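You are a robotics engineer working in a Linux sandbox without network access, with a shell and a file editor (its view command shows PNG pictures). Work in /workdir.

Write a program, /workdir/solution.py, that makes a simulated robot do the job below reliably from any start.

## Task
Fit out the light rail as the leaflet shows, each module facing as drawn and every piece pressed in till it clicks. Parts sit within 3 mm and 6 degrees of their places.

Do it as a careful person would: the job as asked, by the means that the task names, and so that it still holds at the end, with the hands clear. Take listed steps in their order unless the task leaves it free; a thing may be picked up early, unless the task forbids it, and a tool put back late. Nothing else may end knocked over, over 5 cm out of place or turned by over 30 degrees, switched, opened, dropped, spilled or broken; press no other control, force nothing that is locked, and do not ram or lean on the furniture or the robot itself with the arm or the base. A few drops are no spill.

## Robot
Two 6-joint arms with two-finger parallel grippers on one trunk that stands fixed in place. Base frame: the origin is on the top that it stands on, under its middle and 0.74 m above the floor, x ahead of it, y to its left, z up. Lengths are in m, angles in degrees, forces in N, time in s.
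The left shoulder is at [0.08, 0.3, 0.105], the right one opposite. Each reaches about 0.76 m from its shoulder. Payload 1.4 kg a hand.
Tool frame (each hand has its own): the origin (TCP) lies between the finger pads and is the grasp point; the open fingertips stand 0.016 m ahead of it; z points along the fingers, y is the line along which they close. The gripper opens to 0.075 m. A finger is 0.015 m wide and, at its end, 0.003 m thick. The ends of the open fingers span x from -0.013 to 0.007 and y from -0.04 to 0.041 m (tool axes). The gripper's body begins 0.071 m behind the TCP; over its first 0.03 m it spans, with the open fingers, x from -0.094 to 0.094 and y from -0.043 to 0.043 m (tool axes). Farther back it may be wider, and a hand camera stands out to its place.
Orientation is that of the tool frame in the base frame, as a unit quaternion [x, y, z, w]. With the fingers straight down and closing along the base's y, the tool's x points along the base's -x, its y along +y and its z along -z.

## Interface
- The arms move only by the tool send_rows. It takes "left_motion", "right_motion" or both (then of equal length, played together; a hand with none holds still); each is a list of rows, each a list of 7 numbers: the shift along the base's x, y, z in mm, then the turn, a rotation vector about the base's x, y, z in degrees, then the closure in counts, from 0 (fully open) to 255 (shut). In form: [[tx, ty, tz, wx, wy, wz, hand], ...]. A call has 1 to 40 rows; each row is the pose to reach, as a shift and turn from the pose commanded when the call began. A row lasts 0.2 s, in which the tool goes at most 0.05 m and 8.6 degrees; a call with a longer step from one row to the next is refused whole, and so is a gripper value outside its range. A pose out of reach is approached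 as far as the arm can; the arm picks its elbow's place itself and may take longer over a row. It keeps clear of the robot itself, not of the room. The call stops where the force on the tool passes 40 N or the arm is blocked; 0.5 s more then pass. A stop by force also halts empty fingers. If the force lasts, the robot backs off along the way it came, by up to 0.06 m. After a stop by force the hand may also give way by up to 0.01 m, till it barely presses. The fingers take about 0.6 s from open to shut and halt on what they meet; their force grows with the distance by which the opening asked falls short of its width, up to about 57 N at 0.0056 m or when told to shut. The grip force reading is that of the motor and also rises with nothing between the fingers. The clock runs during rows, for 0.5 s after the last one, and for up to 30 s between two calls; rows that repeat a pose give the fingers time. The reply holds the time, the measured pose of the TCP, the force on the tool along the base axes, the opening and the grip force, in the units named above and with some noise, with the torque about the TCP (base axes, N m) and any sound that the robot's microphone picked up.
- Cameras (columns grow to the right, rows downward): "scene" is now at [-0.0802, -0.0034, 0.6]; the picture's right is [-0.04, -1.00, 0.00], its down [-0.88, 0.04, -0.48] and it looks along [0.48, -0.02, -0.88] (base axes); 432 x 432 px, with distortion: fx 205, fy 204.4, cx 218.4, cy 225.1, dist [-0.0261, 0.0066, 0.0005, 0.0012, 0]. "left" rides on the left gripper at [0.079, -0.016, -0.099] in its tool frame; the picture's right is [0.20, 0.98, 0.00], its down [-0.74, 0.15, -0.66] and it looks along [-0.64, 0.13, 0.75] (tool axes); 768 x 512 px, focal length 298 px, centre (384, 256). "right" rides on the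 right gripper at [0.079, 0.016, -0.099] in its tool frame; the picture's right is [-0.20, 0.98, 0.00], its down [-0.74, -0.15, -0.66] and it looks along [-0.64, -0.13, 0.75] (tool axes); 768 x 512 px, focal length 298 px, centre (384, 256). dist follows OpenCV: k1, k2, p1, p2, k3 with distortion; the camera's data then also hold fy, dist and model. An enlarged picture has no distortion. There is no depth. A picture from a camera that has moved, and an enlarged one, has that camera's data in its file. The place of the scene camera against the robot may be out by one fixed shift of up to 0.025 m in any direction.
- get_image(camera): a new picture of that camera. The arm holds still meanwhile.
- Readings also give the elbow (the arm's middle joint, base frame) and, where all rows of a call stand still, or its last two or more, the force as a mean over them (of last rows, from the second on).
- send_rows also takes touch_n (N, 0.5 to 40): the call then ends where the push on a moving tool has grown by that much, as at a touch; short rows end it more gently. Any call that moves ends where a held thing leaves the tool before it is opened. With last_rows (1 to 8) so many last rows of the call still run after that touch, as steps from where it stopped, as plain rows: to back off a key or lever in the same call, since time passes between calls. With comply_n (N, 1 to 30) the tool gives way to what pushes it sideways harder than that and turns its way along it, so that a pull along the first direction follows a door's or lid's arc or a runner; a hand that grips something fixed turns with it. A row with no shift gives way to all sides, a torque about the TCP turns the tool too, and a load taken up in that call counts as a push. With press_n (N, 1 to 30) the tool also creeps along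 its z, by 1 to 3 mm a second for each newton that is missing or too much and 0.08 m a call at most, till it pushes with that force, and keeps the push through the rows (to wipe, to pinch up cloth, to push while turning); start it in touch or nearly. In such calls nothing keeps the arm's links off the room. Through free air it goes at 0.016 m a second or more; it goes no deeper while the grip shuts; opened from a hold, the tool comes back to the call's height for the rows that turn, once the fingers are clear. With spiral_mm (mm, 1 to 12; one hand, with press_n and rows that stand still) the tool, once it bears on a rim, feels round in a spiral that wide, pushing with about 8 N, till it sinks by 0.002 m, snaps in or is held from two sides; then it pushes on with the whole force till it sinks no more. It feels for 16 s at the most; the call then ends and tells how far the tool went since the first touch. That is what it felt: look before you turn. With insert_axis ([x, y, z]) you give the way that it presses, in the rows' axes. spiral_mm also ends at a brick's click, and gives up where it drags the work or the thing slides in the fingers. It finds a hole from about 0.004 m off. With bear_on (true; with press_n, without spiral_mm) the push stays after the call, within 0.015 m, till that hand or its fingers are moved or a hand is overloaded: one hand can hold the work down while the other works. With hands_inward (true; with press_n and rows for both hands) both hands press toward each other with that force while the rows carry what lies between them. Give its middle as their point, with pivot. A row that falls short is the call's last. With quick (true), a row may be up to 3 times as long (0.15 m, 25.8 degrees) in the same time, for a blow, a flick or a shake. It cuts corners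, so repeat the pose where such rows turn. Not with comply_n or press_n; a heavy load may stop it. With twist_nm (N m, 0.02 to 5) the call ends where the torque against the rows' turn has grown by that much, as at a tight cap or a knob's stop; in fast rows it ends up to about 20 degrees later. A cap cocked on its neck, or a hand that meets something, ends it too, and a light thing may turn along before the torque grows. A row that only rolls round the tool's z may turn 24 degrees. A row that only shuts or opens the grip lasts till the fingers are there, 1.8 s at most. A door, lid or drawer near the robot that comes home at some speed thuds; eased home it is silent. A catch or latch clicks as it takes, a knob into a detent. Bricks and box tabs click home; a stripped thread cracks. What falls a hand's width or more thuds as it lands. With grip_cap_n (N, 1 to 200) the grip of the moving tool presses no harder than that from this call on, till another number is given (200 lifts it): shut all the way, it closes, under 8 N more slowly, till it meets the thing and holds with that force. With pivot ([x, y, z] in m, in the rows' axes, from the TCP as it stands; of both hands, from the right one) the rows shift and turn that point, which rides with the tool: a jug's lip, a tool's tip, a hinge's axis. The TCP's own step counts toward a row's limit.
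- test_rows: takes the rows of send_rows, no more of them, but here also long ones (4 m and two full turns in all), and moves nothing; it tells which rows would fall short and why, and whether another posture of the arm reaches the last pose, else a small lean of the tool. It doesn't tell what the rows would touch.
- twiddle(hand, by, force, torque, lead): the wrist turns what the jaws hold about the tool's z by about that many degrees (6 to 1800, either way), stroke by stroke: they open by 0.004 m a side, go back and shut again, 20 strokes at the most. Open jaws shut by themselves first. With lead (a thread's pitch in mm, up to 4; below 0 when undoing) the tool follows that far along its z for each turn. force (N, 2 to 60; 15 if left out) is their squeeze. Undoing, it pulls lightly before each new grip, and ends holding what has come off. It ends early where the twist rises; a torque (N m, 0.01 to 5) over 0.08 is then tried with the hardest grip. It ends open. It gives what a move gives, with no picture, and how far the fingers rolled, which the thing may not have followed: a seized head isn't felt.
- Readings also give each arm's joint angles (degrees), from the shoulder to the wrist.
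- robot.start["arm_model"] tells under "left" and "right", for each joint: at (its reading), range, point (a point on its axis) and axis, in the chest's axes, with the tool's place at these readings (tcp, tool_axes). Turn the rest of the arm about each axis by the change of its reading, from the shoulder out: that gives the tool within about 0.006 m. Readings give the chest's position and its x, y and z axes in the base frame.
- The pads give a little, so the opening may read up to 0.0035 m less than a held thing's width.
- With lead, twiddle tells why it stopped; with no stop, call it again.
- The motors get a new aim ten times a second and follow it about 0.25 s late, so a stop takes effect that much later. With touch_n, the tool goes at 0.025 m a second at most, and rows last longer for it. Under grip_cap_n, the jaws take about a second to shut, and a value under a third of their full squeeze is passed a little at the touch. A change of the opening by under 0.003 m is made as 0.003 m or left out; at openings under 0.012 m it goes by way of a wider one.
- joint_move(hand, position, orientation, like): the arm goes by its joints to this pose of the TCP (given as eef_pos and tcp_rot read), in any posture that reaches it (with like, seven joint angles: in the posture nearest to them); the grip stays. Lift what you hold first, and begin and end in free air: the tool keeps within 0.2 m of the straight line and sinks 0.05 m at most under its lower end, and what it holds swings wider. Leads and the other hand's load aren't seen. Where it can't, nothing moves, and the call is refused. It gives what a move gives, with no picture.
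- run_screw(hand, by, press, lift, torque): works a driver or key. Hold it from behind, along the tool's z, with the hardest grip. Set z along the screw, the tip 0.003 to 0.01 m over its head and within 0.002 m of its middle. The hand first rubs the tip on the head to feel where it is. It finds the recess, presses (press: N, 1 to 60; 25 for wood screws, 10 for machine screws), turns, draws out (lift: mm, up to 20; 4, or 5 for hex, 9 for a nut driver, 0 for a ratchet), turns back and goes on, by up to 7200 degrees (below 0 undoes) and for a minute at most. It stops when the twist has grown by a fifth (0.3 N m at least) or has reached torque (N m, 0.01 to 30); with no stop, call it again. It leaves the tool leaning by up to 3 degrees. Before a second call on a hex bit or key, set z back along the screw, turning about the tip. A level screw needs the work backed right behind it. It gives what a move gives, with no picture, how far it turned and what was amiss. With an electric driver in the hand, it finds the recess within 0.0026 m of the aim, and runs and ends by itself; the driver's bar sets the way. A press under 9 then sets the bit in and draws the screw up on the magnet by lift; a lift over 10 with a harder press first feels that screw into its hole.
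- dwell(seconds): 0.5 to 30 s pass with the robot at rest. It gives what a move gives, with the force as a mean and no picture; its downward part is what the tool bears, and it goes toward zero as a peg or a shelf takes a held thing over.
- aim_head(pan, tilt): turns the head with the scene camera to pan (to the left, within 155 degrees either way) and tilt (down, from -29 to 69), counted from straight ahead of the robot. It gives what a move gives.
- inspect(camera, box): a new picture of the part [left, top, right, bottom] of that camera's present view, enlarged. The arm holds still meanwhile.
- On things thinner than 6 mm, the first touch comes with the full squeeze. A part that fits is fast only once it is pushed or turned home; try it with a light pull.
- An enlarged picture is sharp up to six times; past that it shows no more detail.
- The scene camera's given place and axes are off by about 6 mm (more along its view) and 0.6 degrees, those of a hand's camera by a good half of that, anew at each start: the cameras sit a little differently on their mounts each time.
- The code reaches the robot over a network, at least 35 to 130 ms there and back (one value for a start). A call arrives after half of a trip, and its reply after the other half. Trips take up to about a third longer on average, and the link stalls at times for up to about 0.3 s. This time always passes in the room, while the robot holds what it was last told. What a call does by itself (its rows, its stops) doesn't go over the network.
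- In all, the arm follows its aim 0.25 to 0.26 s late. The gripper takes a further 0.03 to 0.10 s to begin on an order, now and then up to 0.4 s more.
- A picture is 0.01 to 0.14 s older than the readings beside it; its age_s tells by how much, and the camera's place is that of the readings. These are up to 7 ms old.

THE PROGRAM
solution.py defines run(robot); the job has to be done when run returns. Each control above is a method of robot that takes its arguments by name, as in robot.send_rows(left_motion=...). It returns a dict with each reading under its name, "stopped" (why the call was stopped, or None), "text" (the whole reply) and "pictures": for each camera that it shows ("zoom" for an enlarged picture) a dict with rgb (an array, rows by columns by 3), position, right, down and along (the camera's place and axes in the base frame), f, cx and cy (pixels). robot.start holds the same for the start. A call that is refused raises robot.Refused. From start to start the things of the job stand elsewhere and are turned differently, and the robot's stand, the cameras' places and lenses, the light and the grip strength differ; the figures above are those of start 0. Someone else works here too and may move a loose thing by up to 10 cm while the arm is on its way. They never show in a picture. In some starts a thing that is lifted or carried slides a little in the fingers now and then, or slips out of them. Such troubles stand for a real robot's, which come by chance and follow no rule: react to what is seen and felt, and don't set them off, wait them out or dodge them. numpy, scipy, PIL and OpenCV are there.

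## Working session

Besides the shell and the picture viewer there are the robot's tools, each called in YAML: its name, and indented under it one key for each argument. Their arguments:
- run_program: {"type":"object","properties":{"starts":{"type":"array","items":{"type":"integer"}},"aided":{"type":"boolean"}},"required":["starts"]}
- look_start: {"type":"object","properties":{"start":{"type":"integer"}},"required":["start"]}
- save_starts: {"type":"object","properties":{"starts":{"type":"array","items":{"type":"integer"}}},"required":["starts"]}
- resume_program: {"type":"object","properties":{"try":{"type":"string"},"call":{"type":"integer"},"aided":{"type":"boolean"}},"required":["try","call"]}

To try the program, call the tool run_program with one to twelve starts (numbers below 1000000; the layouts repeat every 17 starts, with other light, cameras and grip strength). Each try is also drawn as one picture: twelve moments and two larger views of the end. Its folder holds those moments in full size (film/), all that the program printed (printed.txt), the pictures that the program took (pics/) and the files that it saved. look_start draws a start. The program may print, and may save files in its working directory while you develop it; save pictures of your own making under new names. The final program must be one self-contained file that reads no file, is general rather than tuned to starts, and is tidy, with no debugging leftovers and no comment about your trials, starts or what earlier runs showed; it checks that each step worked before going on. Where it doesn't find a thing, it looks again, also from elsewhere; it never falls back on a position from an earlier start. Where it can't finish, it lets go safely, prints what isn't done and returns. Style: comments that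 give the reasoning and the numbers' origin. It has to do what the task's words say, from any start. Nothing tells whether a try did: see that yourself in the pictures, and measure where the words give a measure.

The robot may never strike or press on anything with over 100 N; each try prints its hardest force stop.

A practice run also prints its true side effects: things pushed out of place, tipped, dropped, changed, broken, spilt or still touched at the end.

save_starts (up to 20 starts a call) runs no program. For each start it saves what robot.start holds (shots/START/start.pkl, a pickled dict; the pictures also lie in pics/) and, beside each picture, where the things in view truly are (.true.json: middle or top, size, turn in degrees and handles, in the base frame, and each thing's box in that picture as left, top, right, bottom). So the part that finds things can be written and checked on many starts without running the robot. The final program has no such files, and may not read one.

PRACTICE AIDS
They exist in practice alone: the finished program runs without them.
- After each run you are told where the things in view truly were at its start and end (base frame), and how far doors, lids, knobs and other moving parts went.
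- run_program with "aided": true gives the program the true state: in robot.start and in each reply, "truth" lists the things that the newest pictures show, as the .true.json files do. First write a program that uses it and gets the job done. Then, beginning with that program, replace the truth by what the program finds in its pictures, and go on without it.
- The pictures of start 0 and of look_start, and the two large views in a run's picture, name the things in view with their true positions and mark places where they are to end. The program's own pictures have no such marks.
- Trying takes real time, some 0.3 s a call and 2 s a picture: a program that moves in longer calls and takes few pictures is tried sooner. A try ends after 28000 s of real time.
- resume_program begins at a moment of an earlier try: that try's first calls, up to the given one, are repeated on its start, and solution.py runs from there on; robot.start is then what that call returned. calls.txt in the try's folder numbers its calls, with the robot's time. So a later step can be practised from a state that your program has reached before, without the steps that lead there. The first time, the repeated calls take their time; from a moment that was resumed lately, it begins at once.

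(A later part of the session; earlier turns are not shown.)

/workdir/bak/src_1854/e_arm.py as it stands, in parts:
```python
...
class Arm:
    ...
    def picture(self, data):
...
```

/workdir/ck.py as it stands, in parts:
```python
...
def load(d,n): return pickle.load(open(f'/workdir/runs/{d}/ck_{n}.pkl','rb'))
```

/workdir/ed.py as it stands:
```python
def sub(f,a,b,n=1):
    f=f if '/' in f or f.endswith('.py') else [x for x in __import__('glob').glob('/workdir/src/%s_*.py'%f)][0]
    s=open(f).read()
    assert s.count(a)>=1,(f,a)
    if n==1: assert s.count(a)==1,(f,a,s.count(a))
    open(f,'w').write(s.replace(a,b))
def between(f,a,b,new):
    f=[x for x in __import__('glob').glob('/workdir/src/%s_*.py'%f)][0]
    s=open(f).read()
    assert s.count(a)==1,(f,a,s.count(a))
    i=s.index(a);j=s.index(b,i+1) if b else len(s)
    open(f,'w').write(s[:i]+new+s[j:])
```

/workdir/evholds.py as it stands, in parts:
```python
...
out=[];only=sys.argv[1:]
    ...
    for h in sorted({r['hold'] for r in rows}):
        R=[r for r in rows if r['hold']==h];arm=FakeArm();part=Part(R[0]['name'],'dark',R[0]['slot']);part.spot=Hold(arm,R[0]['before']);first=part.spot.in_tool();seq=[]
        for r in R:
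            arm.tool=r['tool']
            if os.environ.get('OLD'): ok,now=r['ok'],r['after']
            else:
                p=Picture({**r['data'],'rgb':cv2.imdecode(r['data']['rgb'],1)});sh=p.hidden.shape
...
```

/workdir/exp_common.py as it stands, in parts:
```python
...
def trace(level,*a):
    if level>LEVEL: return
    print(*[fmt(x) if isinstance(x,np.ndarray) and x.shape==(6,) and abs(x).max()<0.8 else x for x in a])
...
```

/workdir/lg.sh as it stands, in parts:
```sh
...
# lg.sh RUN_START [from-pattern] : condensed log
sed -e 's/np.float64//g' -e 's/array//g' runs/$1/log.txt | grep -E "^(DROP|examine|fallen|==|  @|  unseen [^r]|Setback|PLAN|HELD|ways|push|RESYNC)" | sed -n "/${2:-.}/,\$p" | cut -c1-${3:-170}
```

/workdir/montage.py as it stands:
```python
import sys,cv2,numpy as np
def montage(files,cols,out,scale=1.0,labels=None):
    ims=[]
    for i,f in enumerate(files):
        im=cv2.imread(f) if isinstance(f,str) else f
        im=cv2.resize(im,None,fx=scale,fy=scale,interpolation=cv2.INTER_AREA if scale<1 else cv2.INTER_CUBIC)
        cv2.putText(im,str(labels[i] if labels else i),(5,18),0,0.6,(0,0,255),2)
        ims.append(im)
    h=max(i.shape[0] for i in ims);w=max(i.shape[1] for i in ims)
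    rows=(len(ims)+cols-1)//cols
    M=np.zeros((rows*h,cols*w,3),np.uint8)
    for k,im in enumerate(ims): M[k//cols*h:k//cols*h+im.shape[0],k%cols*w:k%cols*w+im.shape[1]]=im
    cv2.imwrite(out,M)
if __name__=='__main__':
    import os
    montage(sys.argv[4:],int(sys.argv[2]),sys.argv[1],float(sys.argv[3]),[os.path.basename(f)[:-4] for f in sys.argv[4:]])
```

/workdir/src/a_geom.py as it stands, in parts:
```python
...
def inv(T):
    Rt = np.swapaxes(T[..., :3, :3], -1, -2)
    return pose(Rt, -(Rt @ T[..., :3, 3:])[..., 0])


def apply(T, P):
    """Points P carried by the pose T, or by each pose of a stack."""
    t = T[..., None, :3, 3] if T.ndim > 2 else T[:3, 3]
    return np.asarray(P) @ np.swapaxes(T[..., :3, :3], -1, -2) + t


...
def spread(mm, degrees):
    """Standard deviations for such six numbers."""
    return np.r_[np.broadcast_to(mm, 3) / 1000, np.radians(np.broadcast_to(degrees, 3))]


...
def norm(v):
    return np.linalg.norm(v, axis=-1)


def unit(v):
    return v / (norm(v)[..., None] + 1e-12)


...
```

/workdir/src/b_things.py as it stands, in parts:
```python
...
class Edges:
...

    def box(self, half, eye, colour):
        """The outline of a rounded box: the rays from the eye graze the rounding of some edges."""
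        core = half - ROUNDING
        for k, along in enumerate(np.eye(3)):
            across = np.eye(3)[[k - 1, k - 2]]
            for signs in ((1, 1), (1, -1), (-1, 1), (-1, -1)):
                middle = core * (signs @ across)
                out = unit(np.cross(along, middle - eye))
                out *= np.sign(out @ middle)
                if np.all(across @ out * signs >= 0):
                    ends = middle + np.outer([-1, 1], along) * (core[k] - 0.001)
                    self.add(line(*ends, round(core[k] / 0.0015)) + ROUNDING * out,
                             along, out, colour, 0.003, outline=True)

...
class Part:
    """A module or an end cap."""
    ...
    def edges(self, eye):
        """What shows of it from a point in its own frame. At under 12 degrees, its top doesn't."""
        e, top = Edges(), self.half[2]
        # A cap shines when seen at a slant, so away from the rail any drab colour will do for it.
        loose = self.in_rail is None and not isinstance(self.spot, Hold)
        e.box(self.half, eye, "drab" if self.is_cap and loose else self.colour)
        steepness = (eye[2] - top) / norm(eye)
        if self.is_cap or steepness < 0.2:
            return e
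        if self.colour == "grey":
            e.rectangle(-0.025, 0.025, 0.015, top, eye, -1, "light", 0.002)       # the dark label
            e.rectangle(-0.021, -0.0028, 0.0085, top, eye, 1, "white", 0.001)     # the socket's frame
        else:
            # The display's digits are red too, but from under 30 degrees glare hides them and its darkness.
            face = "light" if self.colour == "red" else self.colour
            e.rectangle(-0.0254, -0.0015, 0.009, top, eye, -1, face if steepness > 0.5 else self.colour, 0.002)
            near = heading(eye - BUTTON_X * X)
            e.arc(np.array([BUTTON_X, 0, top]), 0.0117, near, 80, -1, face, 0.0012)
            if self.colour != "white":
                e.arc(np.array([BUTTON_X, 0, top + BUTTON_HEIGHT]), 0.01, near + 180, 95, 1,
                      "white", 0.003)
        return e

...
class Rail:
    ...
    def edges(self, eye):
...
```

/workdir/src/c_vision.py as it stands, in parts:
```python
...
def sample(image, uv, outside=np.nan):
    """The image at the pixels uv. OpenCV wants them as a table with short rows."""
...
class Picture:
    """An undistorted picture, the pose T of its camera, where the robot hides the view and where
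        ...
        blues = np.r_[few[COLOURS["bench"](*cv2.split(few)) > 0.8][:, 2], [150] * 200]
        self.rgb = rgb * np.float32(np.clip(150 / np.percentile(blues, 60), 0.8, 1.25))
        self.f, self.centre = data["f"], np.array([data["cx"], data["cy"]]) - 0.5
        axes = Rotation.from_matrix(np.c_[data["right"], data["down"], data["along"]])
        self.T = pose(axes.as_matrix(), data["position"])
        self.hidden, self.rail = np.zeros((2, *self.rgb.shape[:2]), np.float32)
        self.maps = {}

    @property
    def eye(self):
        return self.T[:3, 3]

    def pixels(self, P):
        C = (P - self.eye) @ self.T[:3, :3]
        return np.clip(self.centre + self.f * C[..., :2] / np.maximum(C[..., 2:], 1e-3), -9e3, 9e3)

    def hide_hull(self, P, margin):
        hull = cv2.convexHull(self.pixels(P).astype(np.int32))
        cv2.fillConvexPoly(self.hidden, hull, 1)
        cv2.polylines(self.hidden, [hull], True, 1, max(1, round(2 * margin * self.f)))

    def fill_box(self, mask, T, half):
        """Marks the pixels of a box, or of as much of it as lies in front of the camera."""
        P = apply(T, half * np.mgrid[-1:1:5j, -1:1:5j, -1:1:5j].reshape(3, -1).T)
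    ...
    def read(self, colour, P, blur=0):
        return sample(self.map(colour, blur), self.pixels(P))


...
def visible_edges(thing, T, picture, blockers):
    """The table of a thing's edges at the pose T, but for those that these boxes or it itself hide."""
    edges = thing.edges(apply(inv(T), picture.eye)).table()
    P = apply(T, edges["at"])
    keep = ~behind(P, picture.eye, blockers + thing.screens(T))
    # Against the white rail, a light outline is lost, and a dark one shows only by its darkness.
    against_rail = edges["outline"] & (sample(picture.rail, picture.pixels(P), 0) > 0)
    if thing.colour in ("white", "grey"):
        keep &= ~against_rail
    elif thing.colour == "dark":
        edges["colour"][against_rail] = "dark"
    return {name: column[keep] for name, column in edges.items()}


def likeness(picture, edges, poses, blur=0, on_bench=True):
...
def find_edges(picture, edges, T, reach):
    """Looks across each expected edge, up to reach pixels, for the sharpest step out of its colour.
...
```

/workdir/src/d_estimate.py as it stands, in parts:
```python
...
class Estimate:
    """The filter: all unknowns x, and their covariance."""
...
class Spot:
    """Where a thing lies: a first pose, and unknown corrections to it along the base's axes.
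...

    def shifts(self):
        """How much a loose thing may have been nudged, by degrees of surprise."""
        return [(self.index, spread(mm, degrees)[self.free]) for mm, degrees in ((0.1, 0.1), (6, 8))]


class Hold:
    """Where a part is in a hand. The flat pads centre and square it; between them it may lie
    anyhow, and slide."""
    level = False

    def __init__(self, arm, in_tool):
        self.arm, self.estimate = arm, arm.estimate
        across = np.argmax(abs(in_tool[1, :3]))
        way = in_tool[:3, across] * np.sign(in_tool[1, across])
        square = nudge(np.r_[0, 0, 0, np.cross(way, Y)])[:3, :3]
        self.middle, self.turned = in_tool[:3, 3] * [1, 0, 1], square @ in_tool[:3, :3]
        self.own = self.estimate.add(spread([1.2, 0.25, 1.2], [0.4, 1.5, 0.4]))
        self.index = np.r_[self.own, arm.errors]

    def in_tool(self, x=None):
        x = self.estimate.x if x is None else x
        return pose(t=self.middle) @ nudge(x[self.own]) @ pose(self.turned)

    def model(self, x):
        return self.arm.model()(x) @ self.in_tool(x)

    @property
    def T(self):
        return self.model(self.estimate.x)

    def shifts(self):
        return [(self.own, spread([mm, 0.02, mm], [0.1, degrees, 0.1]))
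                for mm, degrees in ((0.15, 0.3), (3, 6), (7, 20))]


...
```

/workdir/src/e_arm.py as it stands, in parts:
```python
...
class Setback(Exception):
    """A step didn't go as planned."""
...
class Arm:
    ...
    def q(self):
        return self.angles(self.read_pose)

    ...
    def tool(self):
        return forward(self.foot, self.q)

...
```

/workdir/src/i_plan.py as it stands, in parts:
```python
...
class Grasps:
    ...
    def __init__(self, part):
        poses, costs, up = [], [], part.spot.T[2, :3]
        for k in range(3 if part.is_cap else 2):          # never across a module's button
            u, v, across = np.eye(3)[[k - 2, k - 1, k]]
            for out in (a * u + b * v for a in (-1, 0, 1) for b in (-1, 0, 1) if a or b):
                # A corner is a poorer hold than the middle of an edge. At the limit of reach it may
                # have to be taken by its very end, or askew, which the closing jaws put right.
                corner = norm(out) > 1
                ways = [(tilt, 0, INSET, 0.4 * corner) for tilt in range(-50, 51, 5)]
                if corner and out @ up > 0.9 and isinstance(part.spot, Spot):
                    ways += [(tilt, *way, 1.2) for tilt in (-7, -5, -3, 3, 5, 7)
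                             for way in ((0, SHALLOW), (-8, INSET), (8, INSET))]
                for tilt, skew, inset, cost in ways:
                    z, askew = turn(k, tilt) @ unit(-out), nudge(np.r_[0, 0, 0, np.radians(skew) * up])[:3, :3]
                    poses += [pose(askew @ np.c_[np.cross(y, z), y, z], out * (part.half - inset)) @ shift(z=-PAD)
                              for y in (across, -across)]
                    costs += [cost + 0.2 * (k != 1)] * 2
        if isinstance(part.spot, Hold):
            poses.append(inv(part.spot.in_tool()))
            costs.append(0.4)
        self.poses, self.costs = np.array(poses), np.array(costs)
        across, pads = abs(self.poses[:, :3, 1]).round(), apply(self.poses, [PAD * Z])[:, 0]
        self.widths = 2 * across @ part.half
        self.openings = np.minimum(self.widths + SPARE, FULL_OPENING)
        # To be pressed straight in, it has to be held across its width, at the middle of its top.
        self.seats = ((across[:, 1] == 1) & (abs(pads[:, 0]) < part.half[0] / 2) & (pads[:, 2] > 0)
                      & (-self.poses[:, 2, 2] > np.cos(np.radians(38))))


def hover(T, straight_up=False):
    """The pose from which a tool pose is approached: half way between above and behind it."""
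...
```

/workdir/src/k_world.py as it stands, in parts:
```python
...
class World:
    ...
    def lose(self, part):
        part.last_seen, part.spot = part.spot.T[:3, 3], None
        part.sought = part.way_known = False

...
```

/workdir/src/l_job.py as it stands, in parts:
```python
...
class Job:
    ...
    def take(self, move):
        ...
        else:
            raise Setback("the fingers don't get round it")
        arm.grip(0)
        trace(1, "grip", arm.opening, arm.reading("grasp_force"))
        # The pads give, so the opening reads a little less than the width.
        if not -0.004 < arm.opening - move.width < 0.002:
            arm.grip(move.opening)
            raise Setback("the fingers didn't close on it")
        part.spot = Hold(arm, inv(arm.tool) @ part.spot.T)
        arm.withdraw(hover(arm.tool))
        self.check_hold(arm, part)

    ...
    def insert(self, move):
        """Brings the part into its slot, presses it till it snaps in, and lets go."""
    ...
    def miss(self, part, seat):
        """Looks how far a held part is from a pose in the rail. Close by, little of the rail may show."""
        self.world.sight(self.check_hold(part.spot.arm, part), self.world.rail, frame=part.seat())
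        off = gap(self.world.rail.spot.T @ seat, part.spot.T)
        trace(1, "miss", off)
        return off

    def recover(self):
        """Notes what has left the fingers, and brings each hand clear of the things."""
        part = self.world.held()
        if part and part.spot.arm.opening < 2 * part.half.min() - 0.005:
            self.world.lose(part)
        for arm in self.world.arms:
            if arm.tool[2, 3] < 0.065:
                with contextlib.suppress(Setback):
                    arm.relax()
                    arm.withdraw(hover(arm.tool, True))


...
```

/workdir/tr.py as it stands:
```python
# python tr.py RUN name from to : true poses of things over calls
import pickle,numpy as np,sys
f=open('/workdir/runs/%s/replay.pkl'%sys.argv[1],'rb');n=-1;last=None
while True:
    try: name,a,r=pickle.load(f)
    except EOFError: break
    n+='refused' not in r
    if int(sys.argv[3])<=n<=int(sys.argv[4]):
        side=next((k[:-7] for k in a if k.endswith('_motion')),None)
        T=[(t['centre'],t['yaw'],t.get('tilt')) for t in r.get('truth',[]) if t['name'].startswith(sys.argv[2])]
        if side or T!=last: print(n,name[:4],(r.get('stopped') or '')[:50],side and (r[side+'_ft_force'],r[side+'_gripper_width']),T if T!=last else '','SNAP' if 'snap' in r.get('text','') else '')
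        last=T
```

```bash
cd /workdir && sed -e 's/np.float64//g' -e 's/array//g' runs/043_start119/log.txt | sed -n 8,34p | cut -c1-170; python tr.py 043_start119 feed 70 100 | cut -c1-150;  sed -e 's/np.float64//g' -e 's/array//g' runs/038_start88/log.txt | sed -n 150,168p | cut -c1-170
```

```text
sight rail False 0.7 352 moved [32.70 20.21 57.65 | 3.28 -6.07 1.67] sig [39.33 47.04 45.22 | 4.19 4.70 4.50]
sight rail True 0.62 311 moved [-5.66 -1.72 9.46 | -2.05 0.46 -0.93] sig [5.80 8.59 7.13 | 1.02 0.90 0.79]
sight rail False 0.62 308 moved [-6.46 -1.67 10.28 | -2.07 0.58 -0.93] sig [14.38 19.73 21.29 | 1.59 2.11 1.78]
sight rail True 0.68 270 moved [-9.83 6.17 -20.89 | -0.81 -0.40 0.56] sig [5.04 6.84 6.72 | 1.03 1.01 0.78]
sight rail False 0.68 267 moved [-9.83 6.15 -20.88 | -0.81 -0.39 0.57] sig [10.29 12.10 12.40 | 1.53 2.32 1.62]
arrow {0: np.float32(0.79393953)}
== survey call 67 clock 114 real 79
ways [132  62  62  64] 0.78 0.2
PLAN feed module left False 5.5 tilt 50 50 elbow [ 43. 154.] spare [ 7. 21.]
take [-1.4  -1.8   0.47]
grip 0.057 57.1
sight feed module True 0.63 33 moved [-0.30 -1.37 -0.73 | 0.18 0.08 -0.41] sig [0.95 1.98 1.94 | 2.19 0.70 0.70]
sight feed module False 0.6 31 moved [-0.34 -1.42 -0.78 | 0.30 0.14 -0.61] sig [0.95 4.68 4.66 | 8.75 0.70 0.70]
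sight feed module True 0.78 51 moved [0.43 2.13 -4.01 | 14.05 -0.02 -0.20] sig [0.95 10.09 10.09 | 28.37 0.70 0.70]
hold [0.10 1.81 -4.06 | 14.10 -0.01 -0.07]
HELD False 4.3 [370.   370.    17.59] 48
sight feed module True 0.68 27 moved [0.40 2.41 0.29 | 0.50 0.61 -0.34] sig [0.79 1.78 0.75 | 0.74 0.42 0.68]
sight feed module False 0.68 27 moved [0.53 3.54 0.18 | 0.36 0.33 -0.25] sig [0.79 4.59 4.30 | 8.51 0.42 0.68]
sight feed module False 0.62 25 moved [0.58 4.34 0.08 | 0.38 0.18 -0.20] sig [0.79 10.06 9.93 | 28.29 0.42 0.68]
put -5.971793476267736 [-1.87 -0.39 -5.97 | 0.00 0.00 0.00]
PLAN feed module left True 0.6 tilt 0 0 elbow [109. 119.] spare [43.  5.]
take [1.3  0.06 1.19]
take [-0.81 -0.63 -2.33]
take [ 2.4  -0.75  2.05]
take [ 0.78 -0.34 -0.28]
grip 0.0389 57.2
HELD True 0.8 [281.42 131.6   20.  ] 0
70 send  ([-1.8, 0.2, 1.4], 0.0751) [([0.735, 0.383, 0.013], 100.0, 0)] 
73 send  ([-0.4, -0.4, 0.6], 0.0751)  
74 send  ([-3.0, -0.5, 0.7], 0.0751)  
76 send  ([0.5, 0.2, -1.2], 0.0751)  
78 send  ([-5.0, -0.6, 0.5], 0.0751)  
81 send  ([-3.6, -1.2, 1.0], 0.057) [([0.736, 0.383, 0.013], 101.0, 0)] 
82 dwel  None [([0.737, 0.383, 0.013], 101.0, 0)] 
83 send  ([3.9, 0.3, 0.2], 0.057) [([0.714, 0.381, 0.047], 101.0, 1)] 
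85 send  ([2.3, -0.1, -0.2], 0.057) [([0.352, 0.368, 0.063], 92.0, 2)] 
87 send  ([-1.2, 0.0, 1.1], 0.057) [([0.37, 0.367, 0.022], 92.0, 2)] 
88 send  ([-0.4, -0.7, 0.3], 0.057) [([0.371, 0.368, 0.015], 92.0, 2)] 
89 send  ([-0.7, -0.5, 0.0], 0.057)  
90 send  ([-1.1, 1.0, 0.6], 0.074) [([0.371, 0.368, 0.013], 91.0, 0)] 
91 send  ([0.9, -0.7, -0.6], 0.074)  
93 send  ([0.5, 0.4, -1.3], 0.0559)  
94 send  ([-1.4, 0.1, -0.1], 0.0559)  
96 send  ([0.9, -0.2, 1.4], 0.0559)  
98 send  ([-0.4, 1.0, 0.9], 0.0559)  
100 send  ([0.2, 0.0, 0.2], 0.0559)  
take [ 2.65  0.15 -0.24]
sight purple module True 0.76 101 moved [-0.10 0.22 0.52 | -0.05 -0.01 -0.21] sig [0.94 0.88 1.26 | 0.47 0.63 0.41]
sight purple module False 0.78 104 moved [-0.24 0.26 0.64 | -0.19 0.61 -0.23] sig [8.54 0.88 8.58 | 0.47 11.33 0.41]
sight purple module False 0.79 105 moved [-0.26 0.27 0.71 | -0.24 0.65 -0.26] sig [12.02 8.48 11.73 | 1.22 11.41 2.16]
take [ 1.13 -0.31 -0.84]
grip 0.057 56.3
hold [0.14 -0.95 -1.20 | -4.31 -0.16 -0.09]
HELD False 4.2 [130.   70.   17.6] -24
sight purple module False 0.91 99 moved [-0.16 1.35 1.57 | 4.42 -0.10 0.43] sig [0.73 0.76 0.93 | 0.75 0.65 0.46]
put 3.2503756948404905 [-2.23 3.71 3.13 | 0.00 0.00 0.00]
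PLAN purple module left True 0.9 tilt 10 10 elbow [130. 122.]
take [-1.37 -0.18  0.08]
grip 0.0391 55.1
sight purple module False 0.93 98 moved [0.18 0.08 -9.08 | 1.28 -0.02 -0.21] sig [1.87 0.79 1.88 | 0.66 2.19 0.67]
hold [0.12 -0.04 -8.97 | 0.57 0.03 -0.38]
HELD True 0.3 [271.38 144.86  20.  ] 10
miss [-0.82 -0.72 34.84 | -0.20 -0.03 0.21]
miss [2.40 0.41 11.06 | -0.00 -0.20 -0.38]
miss [-0.16 0.14 11.87 | -0.14 -0.23 0.12]
```

```bash
cd /workdir && cat > /tmp/e10.py <<'EOF'
import sys; sys.path.insert(0,'/workdir')
from ed import *
sub('d','''    anyhow, and slide."""
    level = False

    def __init__(self, arm, in_tool):
        self.arm, self.estimate = arm, arm.estimate
''','''    anyhow, and slide. A cap is too plain to show how far it has turned there, so it is taken to
    be turned as it was when it was picked up."""
    level = False

    def __init__(self, arm, part):
        self.arm, self.estimate, in_tool = arm, arm.estimate, inv(arm.tool) @ part.spot.T
        self.plain, self.upset = part.is_cap, not part.spot.level
''')
sub('d','[0.4, 1.5, 0.4]))','[0.4, 0.4 if self.plain else 1.5, 0.4]))')
sub('d','''    def shifts(self):
        return [(self.own, spread([mm, 0.02, mm], [0.1, degrees, 0.1]))
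''','''    @property
    def doubtful(self):
        """Whether a cap may have turned after all. Being short, it would snap in even 9 degrees askew."""
        return self.plain and (self.upset or norm(self.estimate.x[self.own[:3]]) > 0.003)

    def shifts(self):
        return [(self.own, spread([mm, 0.02, mm], [0.1, 0.05 if self.plain else degrees, 0.1]))
''')
sub('l','Hold(arm, inv(arm.tool) @ part.spot.T)','Hold(arm, part)')
sub('l','''        trace(1, "miss", off)
''','''        trace(1, "miss", off)
        if part.spot.doubtful:
            raise Setback("it has slid in the fingers")
''')
sub('l','''        if part and part.spot.arm.opening < 2 * part.half.min() - 0.005:
            self.world.lose(part)
''','''        if part and part.spot.arm.opening < 2 * part.half.min() - 0.005:
            self.world.lose(part)
        elif part:
            part.spot.upset = True
''')
sub('i','''                      & (-self.poses[:, 2, 2] > np.cos(np.radians(38))))
''','''                      & (-self.poses[:, 2, 2] > np.cos(np.radians(38))))
        if isinstance(part.spot, Hold) and part.spot.doubtful:       # the bench has to set it straight
            self.seats[-1] = False
''')
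s=open('/workdir/evholds.py').read()
s=s.replace("part.spot=Hold(arm,R[0]['before']);","arm.tool=R[0]['tool'];part.spot=Spot(Estimate(),arm.tool@R[0]['before']);part.spot=Hold(arm,part);")
s=s.replace("            arm.tool=r['tool']\n","            arm.tool=r['tool']\n            if os.environ.get('SLIDE') and len(R)>3 and r is R[int(os.environ['SLIDE'])]: part.spot.middle=part.spot.middle+arm.tool[2,:3]*[1,0,1]*float(os.environ.get('MM',6))/1000\n")
open('/workdir/evholds.py','w').write(s)
EOF
python /tmp/e10.py; export OMP_NUM_THREADS=1; python evholds.py | cut -c1-250
cat > /tmp/p1.py <<'EOF'
_ve=visible_edges
def visible_edges(thing,T,picture,blockers):
    e=_ve(thing,T,picture,blockers)
    k=~((sample(picture.rail,picture.pixels(apply(T,e['at'])),0)>0)&(e['along'][:,1]!=0)) if len(e['at']) else np.zeros(0,bool)
    return {n:c[k] for n,c in e.items()}
EOF
echo; P="$(cat /tmp/p1.py)" python evholds.py | cut -c1-250
```

```text
/041_start86 413 bench (-6.6 -23.2 0.3|-0) (-0.9 -1.5 0.6|-0)
042_start108 340 bench (-4.9 -16.6 0.8|-1) (-4.7 -16.1 0.9|-2)
042_start116 418 bench (2.1 -0.4 -0.2|0) (2.7 -0.2 -0.4|-1)
042_start117 355 bench (3.5 -12.9 -0.7|-1) (-0.1 -0.1 -0.6|-2)
043_start120 394 bench (-2.9 -11.5 0.7|-1) (-2.7 -10.6 0.6|-1)
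044_start125 432 bench (-4.9 -17.7 0.9|-1) (0.3 -0.1 0.8|-2)
044_start126 377 bench (-0.6 0.2 0.0|-0) (-7.3 2.3 0.1|-1)
044_start127 390 seat (0.0 -0.1 0.0|0) (-0.0 -0.2 0.0|-1) (-0.1 -0.2 0.0|1) (-0.1 -0.2 0.0|1) (-0.1 -0.2 0.0|-1) (-0.2 -0.3 0.0|-1) (-0.2 -0.3 0.0|-1) (-0.2 -0.3 0.0|0) (-0.2 0.1 0.0|-11)
044_start127 457 bench (-0.5 -0.3 0.0|-0) (-7.5 1.8 0.1|0)
046_start134 371 bench (3.2 -12.5 -0.6|-0) (-0.3 0.3 -0.6|-1)
046_start137 497 bench (-1.3 -4.5 0.8|-1) (-2.0 -6.2 1.3|-2)
138 holds 59 long; tilt error at the end pct [ 0.6  0.9 11.4] turn [0.1 0.2 0.3] shift x [0.2 0.4 0.9] unseen 0

/041_start86 413 bench (-6.6 -23.2 0.3|-0) (-0.9 -1.5 0.6|-0)
042_start108 340 bench (-4.9 -16.6 0.8|-1) (-4.7 -16.1 0.9|-2)
042_start116 418 bench (2.1 -0.4 -0.2|0) (2.7 -0.2 -0.4|-1)
042_start117 355 bench (3.5 -12.9 -0.7|-1) (-0.1 -0.1 -0.6|-2)
043_start120 394 bench (-2.9 -11.5 0.7|-1) (-2.7 -10.6 0.6|-1)
044_start125 432 bench (-4.9 -17.7 0.9|-1) (0.3 -0.1 0.8|-2)
044_start126 377 bench (-0.6 0.2 0.0|-0) (-7.3 2.3 0.1|-1)
044_start127 390 seat (0.0 -0.1 0.0|0) (-0.0 -0.2 0.0|-1) (-0.1 -0.2 0.0|1) (-0.1 -0.2 0.0|1) (-0.1 -0.2 0.0|-1) (-0.2 -0.3 0.0|-1) (-0.1 -0.3 0.0|-1) (-0.1 -0.3 0.0|0) (-0.2 0.1 0.0|-11)
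044_start127 457 bench (-0.5 -0.3 0.0|-0) (-7.5 1.8 0.1|0)
046_start134 371 bench (3.2 -12.5 -0.6|-0) (-0.3 0.3 -0.6|-1)
046_start137 497 bench (-1.3 -4.5 0.8|-1) (-2.0 -6.2 1.3|-2)
138 holds 59 long; tilt error at the end pct [ 0.6  0.9 11.4] turn [0.  0.1 0.3] shift x [0.2 0.4 0.9] unseen 0
```

```bash
cd /workdir && cat > /tmp/t4.py <<'EOF'
exec(open('/workdir/dev.py').read())
rows=[]
for f in sorted(glob.glob('/workdir/holds/*.pkl')):
    RR=pickle.load(open(f,'rb'))
    for r in RR:
        first=[q for q in RR if q['hold']==r['hold']][0]
        p=Picture({**r['data'],'rgb':cv2.imdecode(r['data']['rgb'],1)});sh=p.hidden.shape
        p.hidden,p.rail=[np.unpackbits(r[k]).reshape(sh).astype(np.float32) for k in('hidden','rail')];p.T=r['cam']
        part=Part('c','dark',0);part.spot=Hold.__new__(Hold);T=r['tool']@first['before']
        e=visible_edges(part,T,p,r['boxes']);uv,ac,inv_,found=find_edges(p,e,T,6);P=p.pixels(apply(T,e['at']));miss=((uv-P)*ac).sum(1)
        eye=apply(inv(T),p.eye);facing=(unit(eye-e['at'])*np.sign(e['at'])*(1-abs(e['along']))).max(1);ag=sample(p.rail,P,0)>0
        across=abs(e['along']@first['before'][1,:3])>0.5
        rows+=[(facing[i],ag[i],across[i],found[i],miss[i]) for i in np.flatnonzero(inv_)]
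R=np.array(rows,float)
for ag in (0,1):
  for ac in (1,0):
    for lo in np.arange(0,1,0.1):
        k=(R[:,0]>=lo)&(R[:,0]<lo+0.1)&(R[:,1]==ag)&(R[:,2]==ac)
        if k.sum()>10: m=R[k,4][R[k,3]>0];print('rail',ag,'across',ac,'%.1f n %d found %.2f, off>2.5px %.2f, median %.1f'%(lo,k.sum(),R[k,3].mean(),(abs(m)>2.5).mean(),np.median(m)))
EOF
OMP_NUM_THREADS=1 python /tmp/t4.py; python - <<'EOF'
import pickle
for n in ('044_start126','044_start127','042_start116'): print([r['call'] for r in pickle.load(open(f'/workdir/holds/{n}.pkl','rb'))])
EOF
```

```text
rail 0 across 1 0.0 n 382 found 0.94, off>2.5px 0.20, median 0.2
rail 0 across 1 0.1 n 574 found 0.97, off>2.5px 0.07, median 0.1
rail 0 across 1 0.2 n 306 found 0.97, off>2.5px 0.02, median -0.0
rail 0 across 1 0.3 n 200 found 1.00, off>2.5px 0.00, median -0.1
rail 0 across 1 0.4 n 723 found 1.00, off>2.5px 0.00, median 0.2
rail 0 across 1 0.5 n 1068 found 1.00, off>2.5px 0.00, median -0.0
rail 0 across 1 0.6 n 2134 found 0.99, off>2.5px 0.00, median -0.1
rail 0 across 1 0.7 n 1720 found 1.00, off>2.5px 0.00, median -0.3
rail 0 across 1 0.8 n 290 found 1.00, off>2.5px 0.00, median -0.2
rail 0 across 1 0.9 n 1557 found 1.00, off>2.5px 0.07, median -0.4
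rail 0 across 0 0.0 n 481 found 1.00, off>2.5px 0.02, median -0.1
rail 0 across 0 0.1 n 28 found 1.00, off>2.5px 0.04, median -0.0
rail 0 across 0 0.3 n 32 found 1.00, off>2.5px 0.00, median -1.3
rail 0 across 0 0.4 n 462 found 1.00, off>2.5px 0.00, median 0.1
rail 0 across 0 0.5 n 823 found 1.00, off>2.5px 0.00, median -0.0
rail 0 across 0 0.6 n 440 found 1.00, off>2.5px 0.00, median -0.1
rail 0 across 0 0.7 n 340 found 1.00, off>2.5px 0.00, median -0.1
rail 0 across 0 0.8 n 210 found 1.00, off>2.5px 0.01, median -0.4
rail 0 across 0 0.9 n 332 found 1.00, off>2.5px 0.02, median -0.3
rail 1 across 1 0.1 n 20 found 0.95, off>2.5px 0.32, median 0.1
rail 1 across 1 0.4 n 449 found 0.96, off>2.5px 0.11, median 0.3
rail 1 across 1 0.5 n 442 found 0.92, off>2.5px 0.24, median 0.3
rail 1 across 1 0.6 n 79 found 0.97, off>2.5px 0.26, median 0.3
rail 1 across 1 0.7 n 181 found 0.99, off>2.5px 0.18, median -0.2
rail 1 across 1 0.8 n 12 found 1.00, off>2.5px 0.00, median -0.7
rail 1 across 1 0.9 n 21 found 0.95, off>2.5px 0.35, median 0.5
rail 1 across 0 0.0 n 205 found 1.00, off>2.5px 0.05, median -0.0
rail 1 across 0 0.4 n 410 found 1.00, off>2.5px 0.01, median 0.2
rail 1 across 0 0.5 n 644 found 1.00, off>2.5px 0.01, median -0.0
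rail 1 across 0 0.6 n 279 found 1.00, off>2.5px 0.02, median -0.0
rail 1 across 0 0.7 n 152 found 0.99, off>2.5px 0.03, median -0.2
[377, 379, 394, 396, 398, 401, 403, 405, 408, 430, 432, 447, 449, 451, 453, 456, 459]
[350, 352, 368, 370, 390, 393, 395, 397, 400, 402, 404, 407, 418, 439, 441, 457, 459, 474, 476, 478, 481, 484]
[360, 363, 379, 382, 384, 387, 389, 392, 418, 422, 438, 442, 444, 447, 449, 451, 454]
```

```bash
cd /workdir && python vholds.py cap_pitch3 044_start126:379 044_start127:459 042_start116:418 042_start116:422 041_start86:413 044_start125:432
```

```text
(no output)
```

View /workdir/v/cap_pitch3.png

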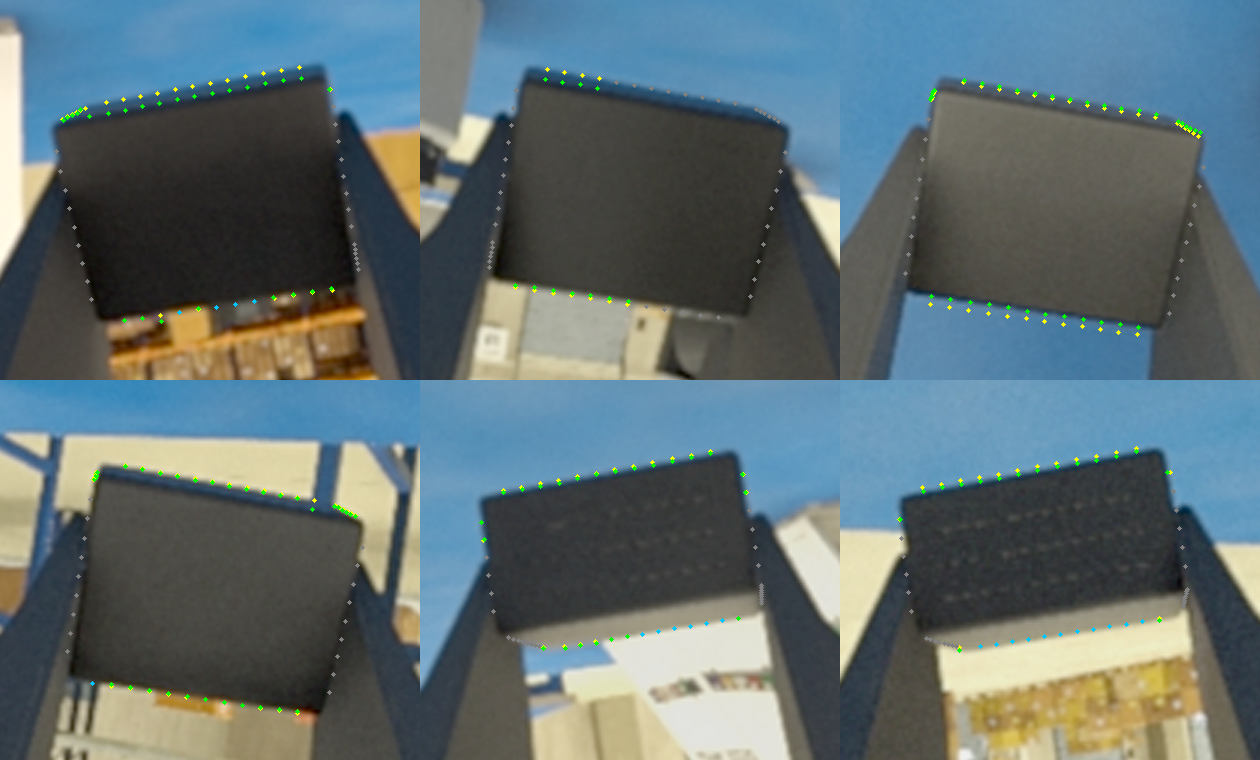

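```bash
cd /workdir && cat > /tmp/e11.py <<'EOF'
import sys; sys.path.insert(0,'/workdir')
from ed import *
sub('b','''    def box(self, half, eye, colour):
        """The outline of a rounded box: the rays from the eye graze the rounding of some edges."""
''','''    def box(self, half, eye, colour, least_steepness):
        """The outline of a rounded box: the rays from the eye graze the rounding of some edges.
        Faces count only if the sine of the angle from which they are seen is at least so much."""
''')
sub('b','''                if np.all(across @ out * signs >= 0):
''','''                if np.all(across @ out * signs >= 0) and max(across @ unit(eye - middle) * signs) > least_steepness:
''')
between('b','''        # A cap shines when''','''        steepness = (eye[2]''','''        # A cap shines when seen at a slant, so on the bench any drab colour will do for it. In a hand it
        # has drab things behind it, and its faces that are seen from under 17 degrees are left out.
        held = isinstance(self.spot, Hold)
        loose = self.in_rail is None and not held
        e.box(self.half, eye, "drab" if self.is_cap and loose else self.colour, 0.3 if self.is_cap and held else -1)
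''')
sub('c','''        edges["colour"][against_rail] = "dark"
''','''        edges["colour"][against_rail] = "dark"
        if isinstance(thing.spot, Hold):        # the dark dividers would be taken for its long edges
            keep &= ~(against_rail & (edges["along"][:, 1] != 0))
''')
EOF
python /tmp/e11.py; export OMP_NUM_THREADS=1; python evholds.py | cut -c1-250; for s in 1 3; do echo SLIDE $s; SLIDE=$s MM=6 python evholds.py | grep -v bench | cut -c1-220 > /tmp/sl$s.txt; tail -1 /tmp/sl$s.txt; done; head -60 /tmp/sl1.txt | awk '{print $1,$2,$7,$8,$9,$(NF-2),$(NF-1),$NF}' | column -c 200
```

```text
/041_start94 451 bench NO(0.0 0.0 0.0|0) (-0.1 -0.1 -0.0|-1)
043_start120 473 seat (0.3 0.3 0.0|0) (0.3 0.3 0.0|1) (0.4 0.3 0.0|-0) NO(0.4 0.3 0.0|-0) NO(0.4 0.3 0.0|-0) NO(0.4 0.3 0.0|-0)
043_start122 381 bench NO(0.0 0.0 0.0|0) (0.3 -0.1 0.0|1)
044_start127 390 seat (0.1 0.0 0.0|1) (0.1 -0.1 0.0|-1) (0.1 -0.1 0.0|1) (0.1 -0.1 0.0|1) (0.1 -0.1 0.1|-1) (0.1 -0.1 0.1|-1) (0.1 -0.1 0.1|-1) (0.1 -0.1 0.1|0) (0.2 0.3 0.1|-11)
044_start127 457 bench (-0.1 -0.4 0.0|-0) NO(-0.1 -0.4 0.0|0)
044_start128 376 bench NO(0.0 0.0 0.0|-0) (0.4 -0.3 0.0|-1)
138 holds 59 long; tilt error at the end pct [ 0.6  0.9 11.3] turn [0.  0.1 0.2] shift x [0.2 0.4 0.6] unseen 7
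SLIDE 1
138 holds 59 long; tilt error at the end pct [ 0.6  0.9 11.3] turn [0.  0.1 0.1] shift x [0.2 0.4 0.8] unseen 7
SLIDE 3
138 holds 59 long; tilt error at the end pct [ 0.6  0.9 11.3] turn [0.  0.1 0.1] shift x [0.2 0.5 0.9] unseen 7bash: column: command not found
```

```bash
cd /workdir && ls && ls src && wc -l src/* && cat build.sh final.py && ls resume.txt
```

```text
bak
base.py
bg.py
bodyfit.py
bodyfit2.py
bodyfit3.py
bodyfit4.py
build.sh
camchk.py
captilt.py
casecmp.py
casedump.py
caseeval.py
cases
caseview.py
chk.py
ck.py
cmd.py
collect.py
colours.py
cview.py
dbg2.py
dbg_hold.py
dev.py
drift.py
drops.py
ed.py
ev.sh
evholds.py
exp.py
exp_body.py
exp_cam.py
exp_common.py
exp_drop.py
exp_drop2.py
exp_head.py
exp_sing.py
expo.py
final.py
fitmodel.py
fv.py
holds
ins.py
kin.py
kin0.py
lay.pkl
lg.sh
miss.py
mkholds.py
montage.py
nfit.txt
partfit.pkl
partfit.py
pics
pv.py
railfit.pkl
railfit.py
raw.py
ribt.py
ribv.py
rp.py
rr.py
runs
sagdump.py
sagfit.py
sagpool.py
shots
solution.py
src
start0
stats.py
t.py
t52.py
t52b.py
t54.py
tipfit.py
tips.py
tplan.py
tq.py
tr.py
trueq.py
truths.pkl
tt.py
v
vholds.py
vis0.py
vis1.py
a_geom.py
b_things.py
c_vision.py
d_estimate.py
e_arm.py
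f_head.py
g_find.py
h_room.py
header.txt
i_plan.py
k_world.py
l_job.py
   151 src/a_geom.py
   306 src/b_things.py
   287 src/c_vision.py
   142 src/d_estimate.py
   249 src/e_arm.py
    41 src/f_head.py
   189 src/g_find.py
    83 src/h_room.py
    14 src/header.txt
   226 src/i_plan.py
   396 src/k_world.py
   274 src/l_job.py
  2358 total
#!/bin/sh
# dev build
cd /workdir; cat src/[a-z]_*.py exp_common.py exp.py > solution.py; python -c "import ast;ast.parse(open('solution.py').read())"
# builds the final file: header + sources without traces
import glob,re,ast
s=open('/workdir/src/header.txt').read()
for f in sorted(glob.glob('/workdir/src/[a-z]_*.py')):
    t=''.join(l for l in open(f) if not l.lstrip().startswith('trace(') and '#DEV' not in l)
    s=s.rstrip('\n')+('\n\n' if f.endswith('a_geom.py') else '\n\n\n')+t.strip('\n')+'\n'
s=re.sub(r'\n{4,}','\n\n\n',s);ast.parse(s);assert 'trace' not in s
open('/workdir/solution.py','w').write(s)
print(len(s.split('\n')),'lines; over 120:',[i+1 for i,l in enumerate(s.split('\n')) if len(l)>120])ls: cannot access 'resume.txt': No such file or directory
```

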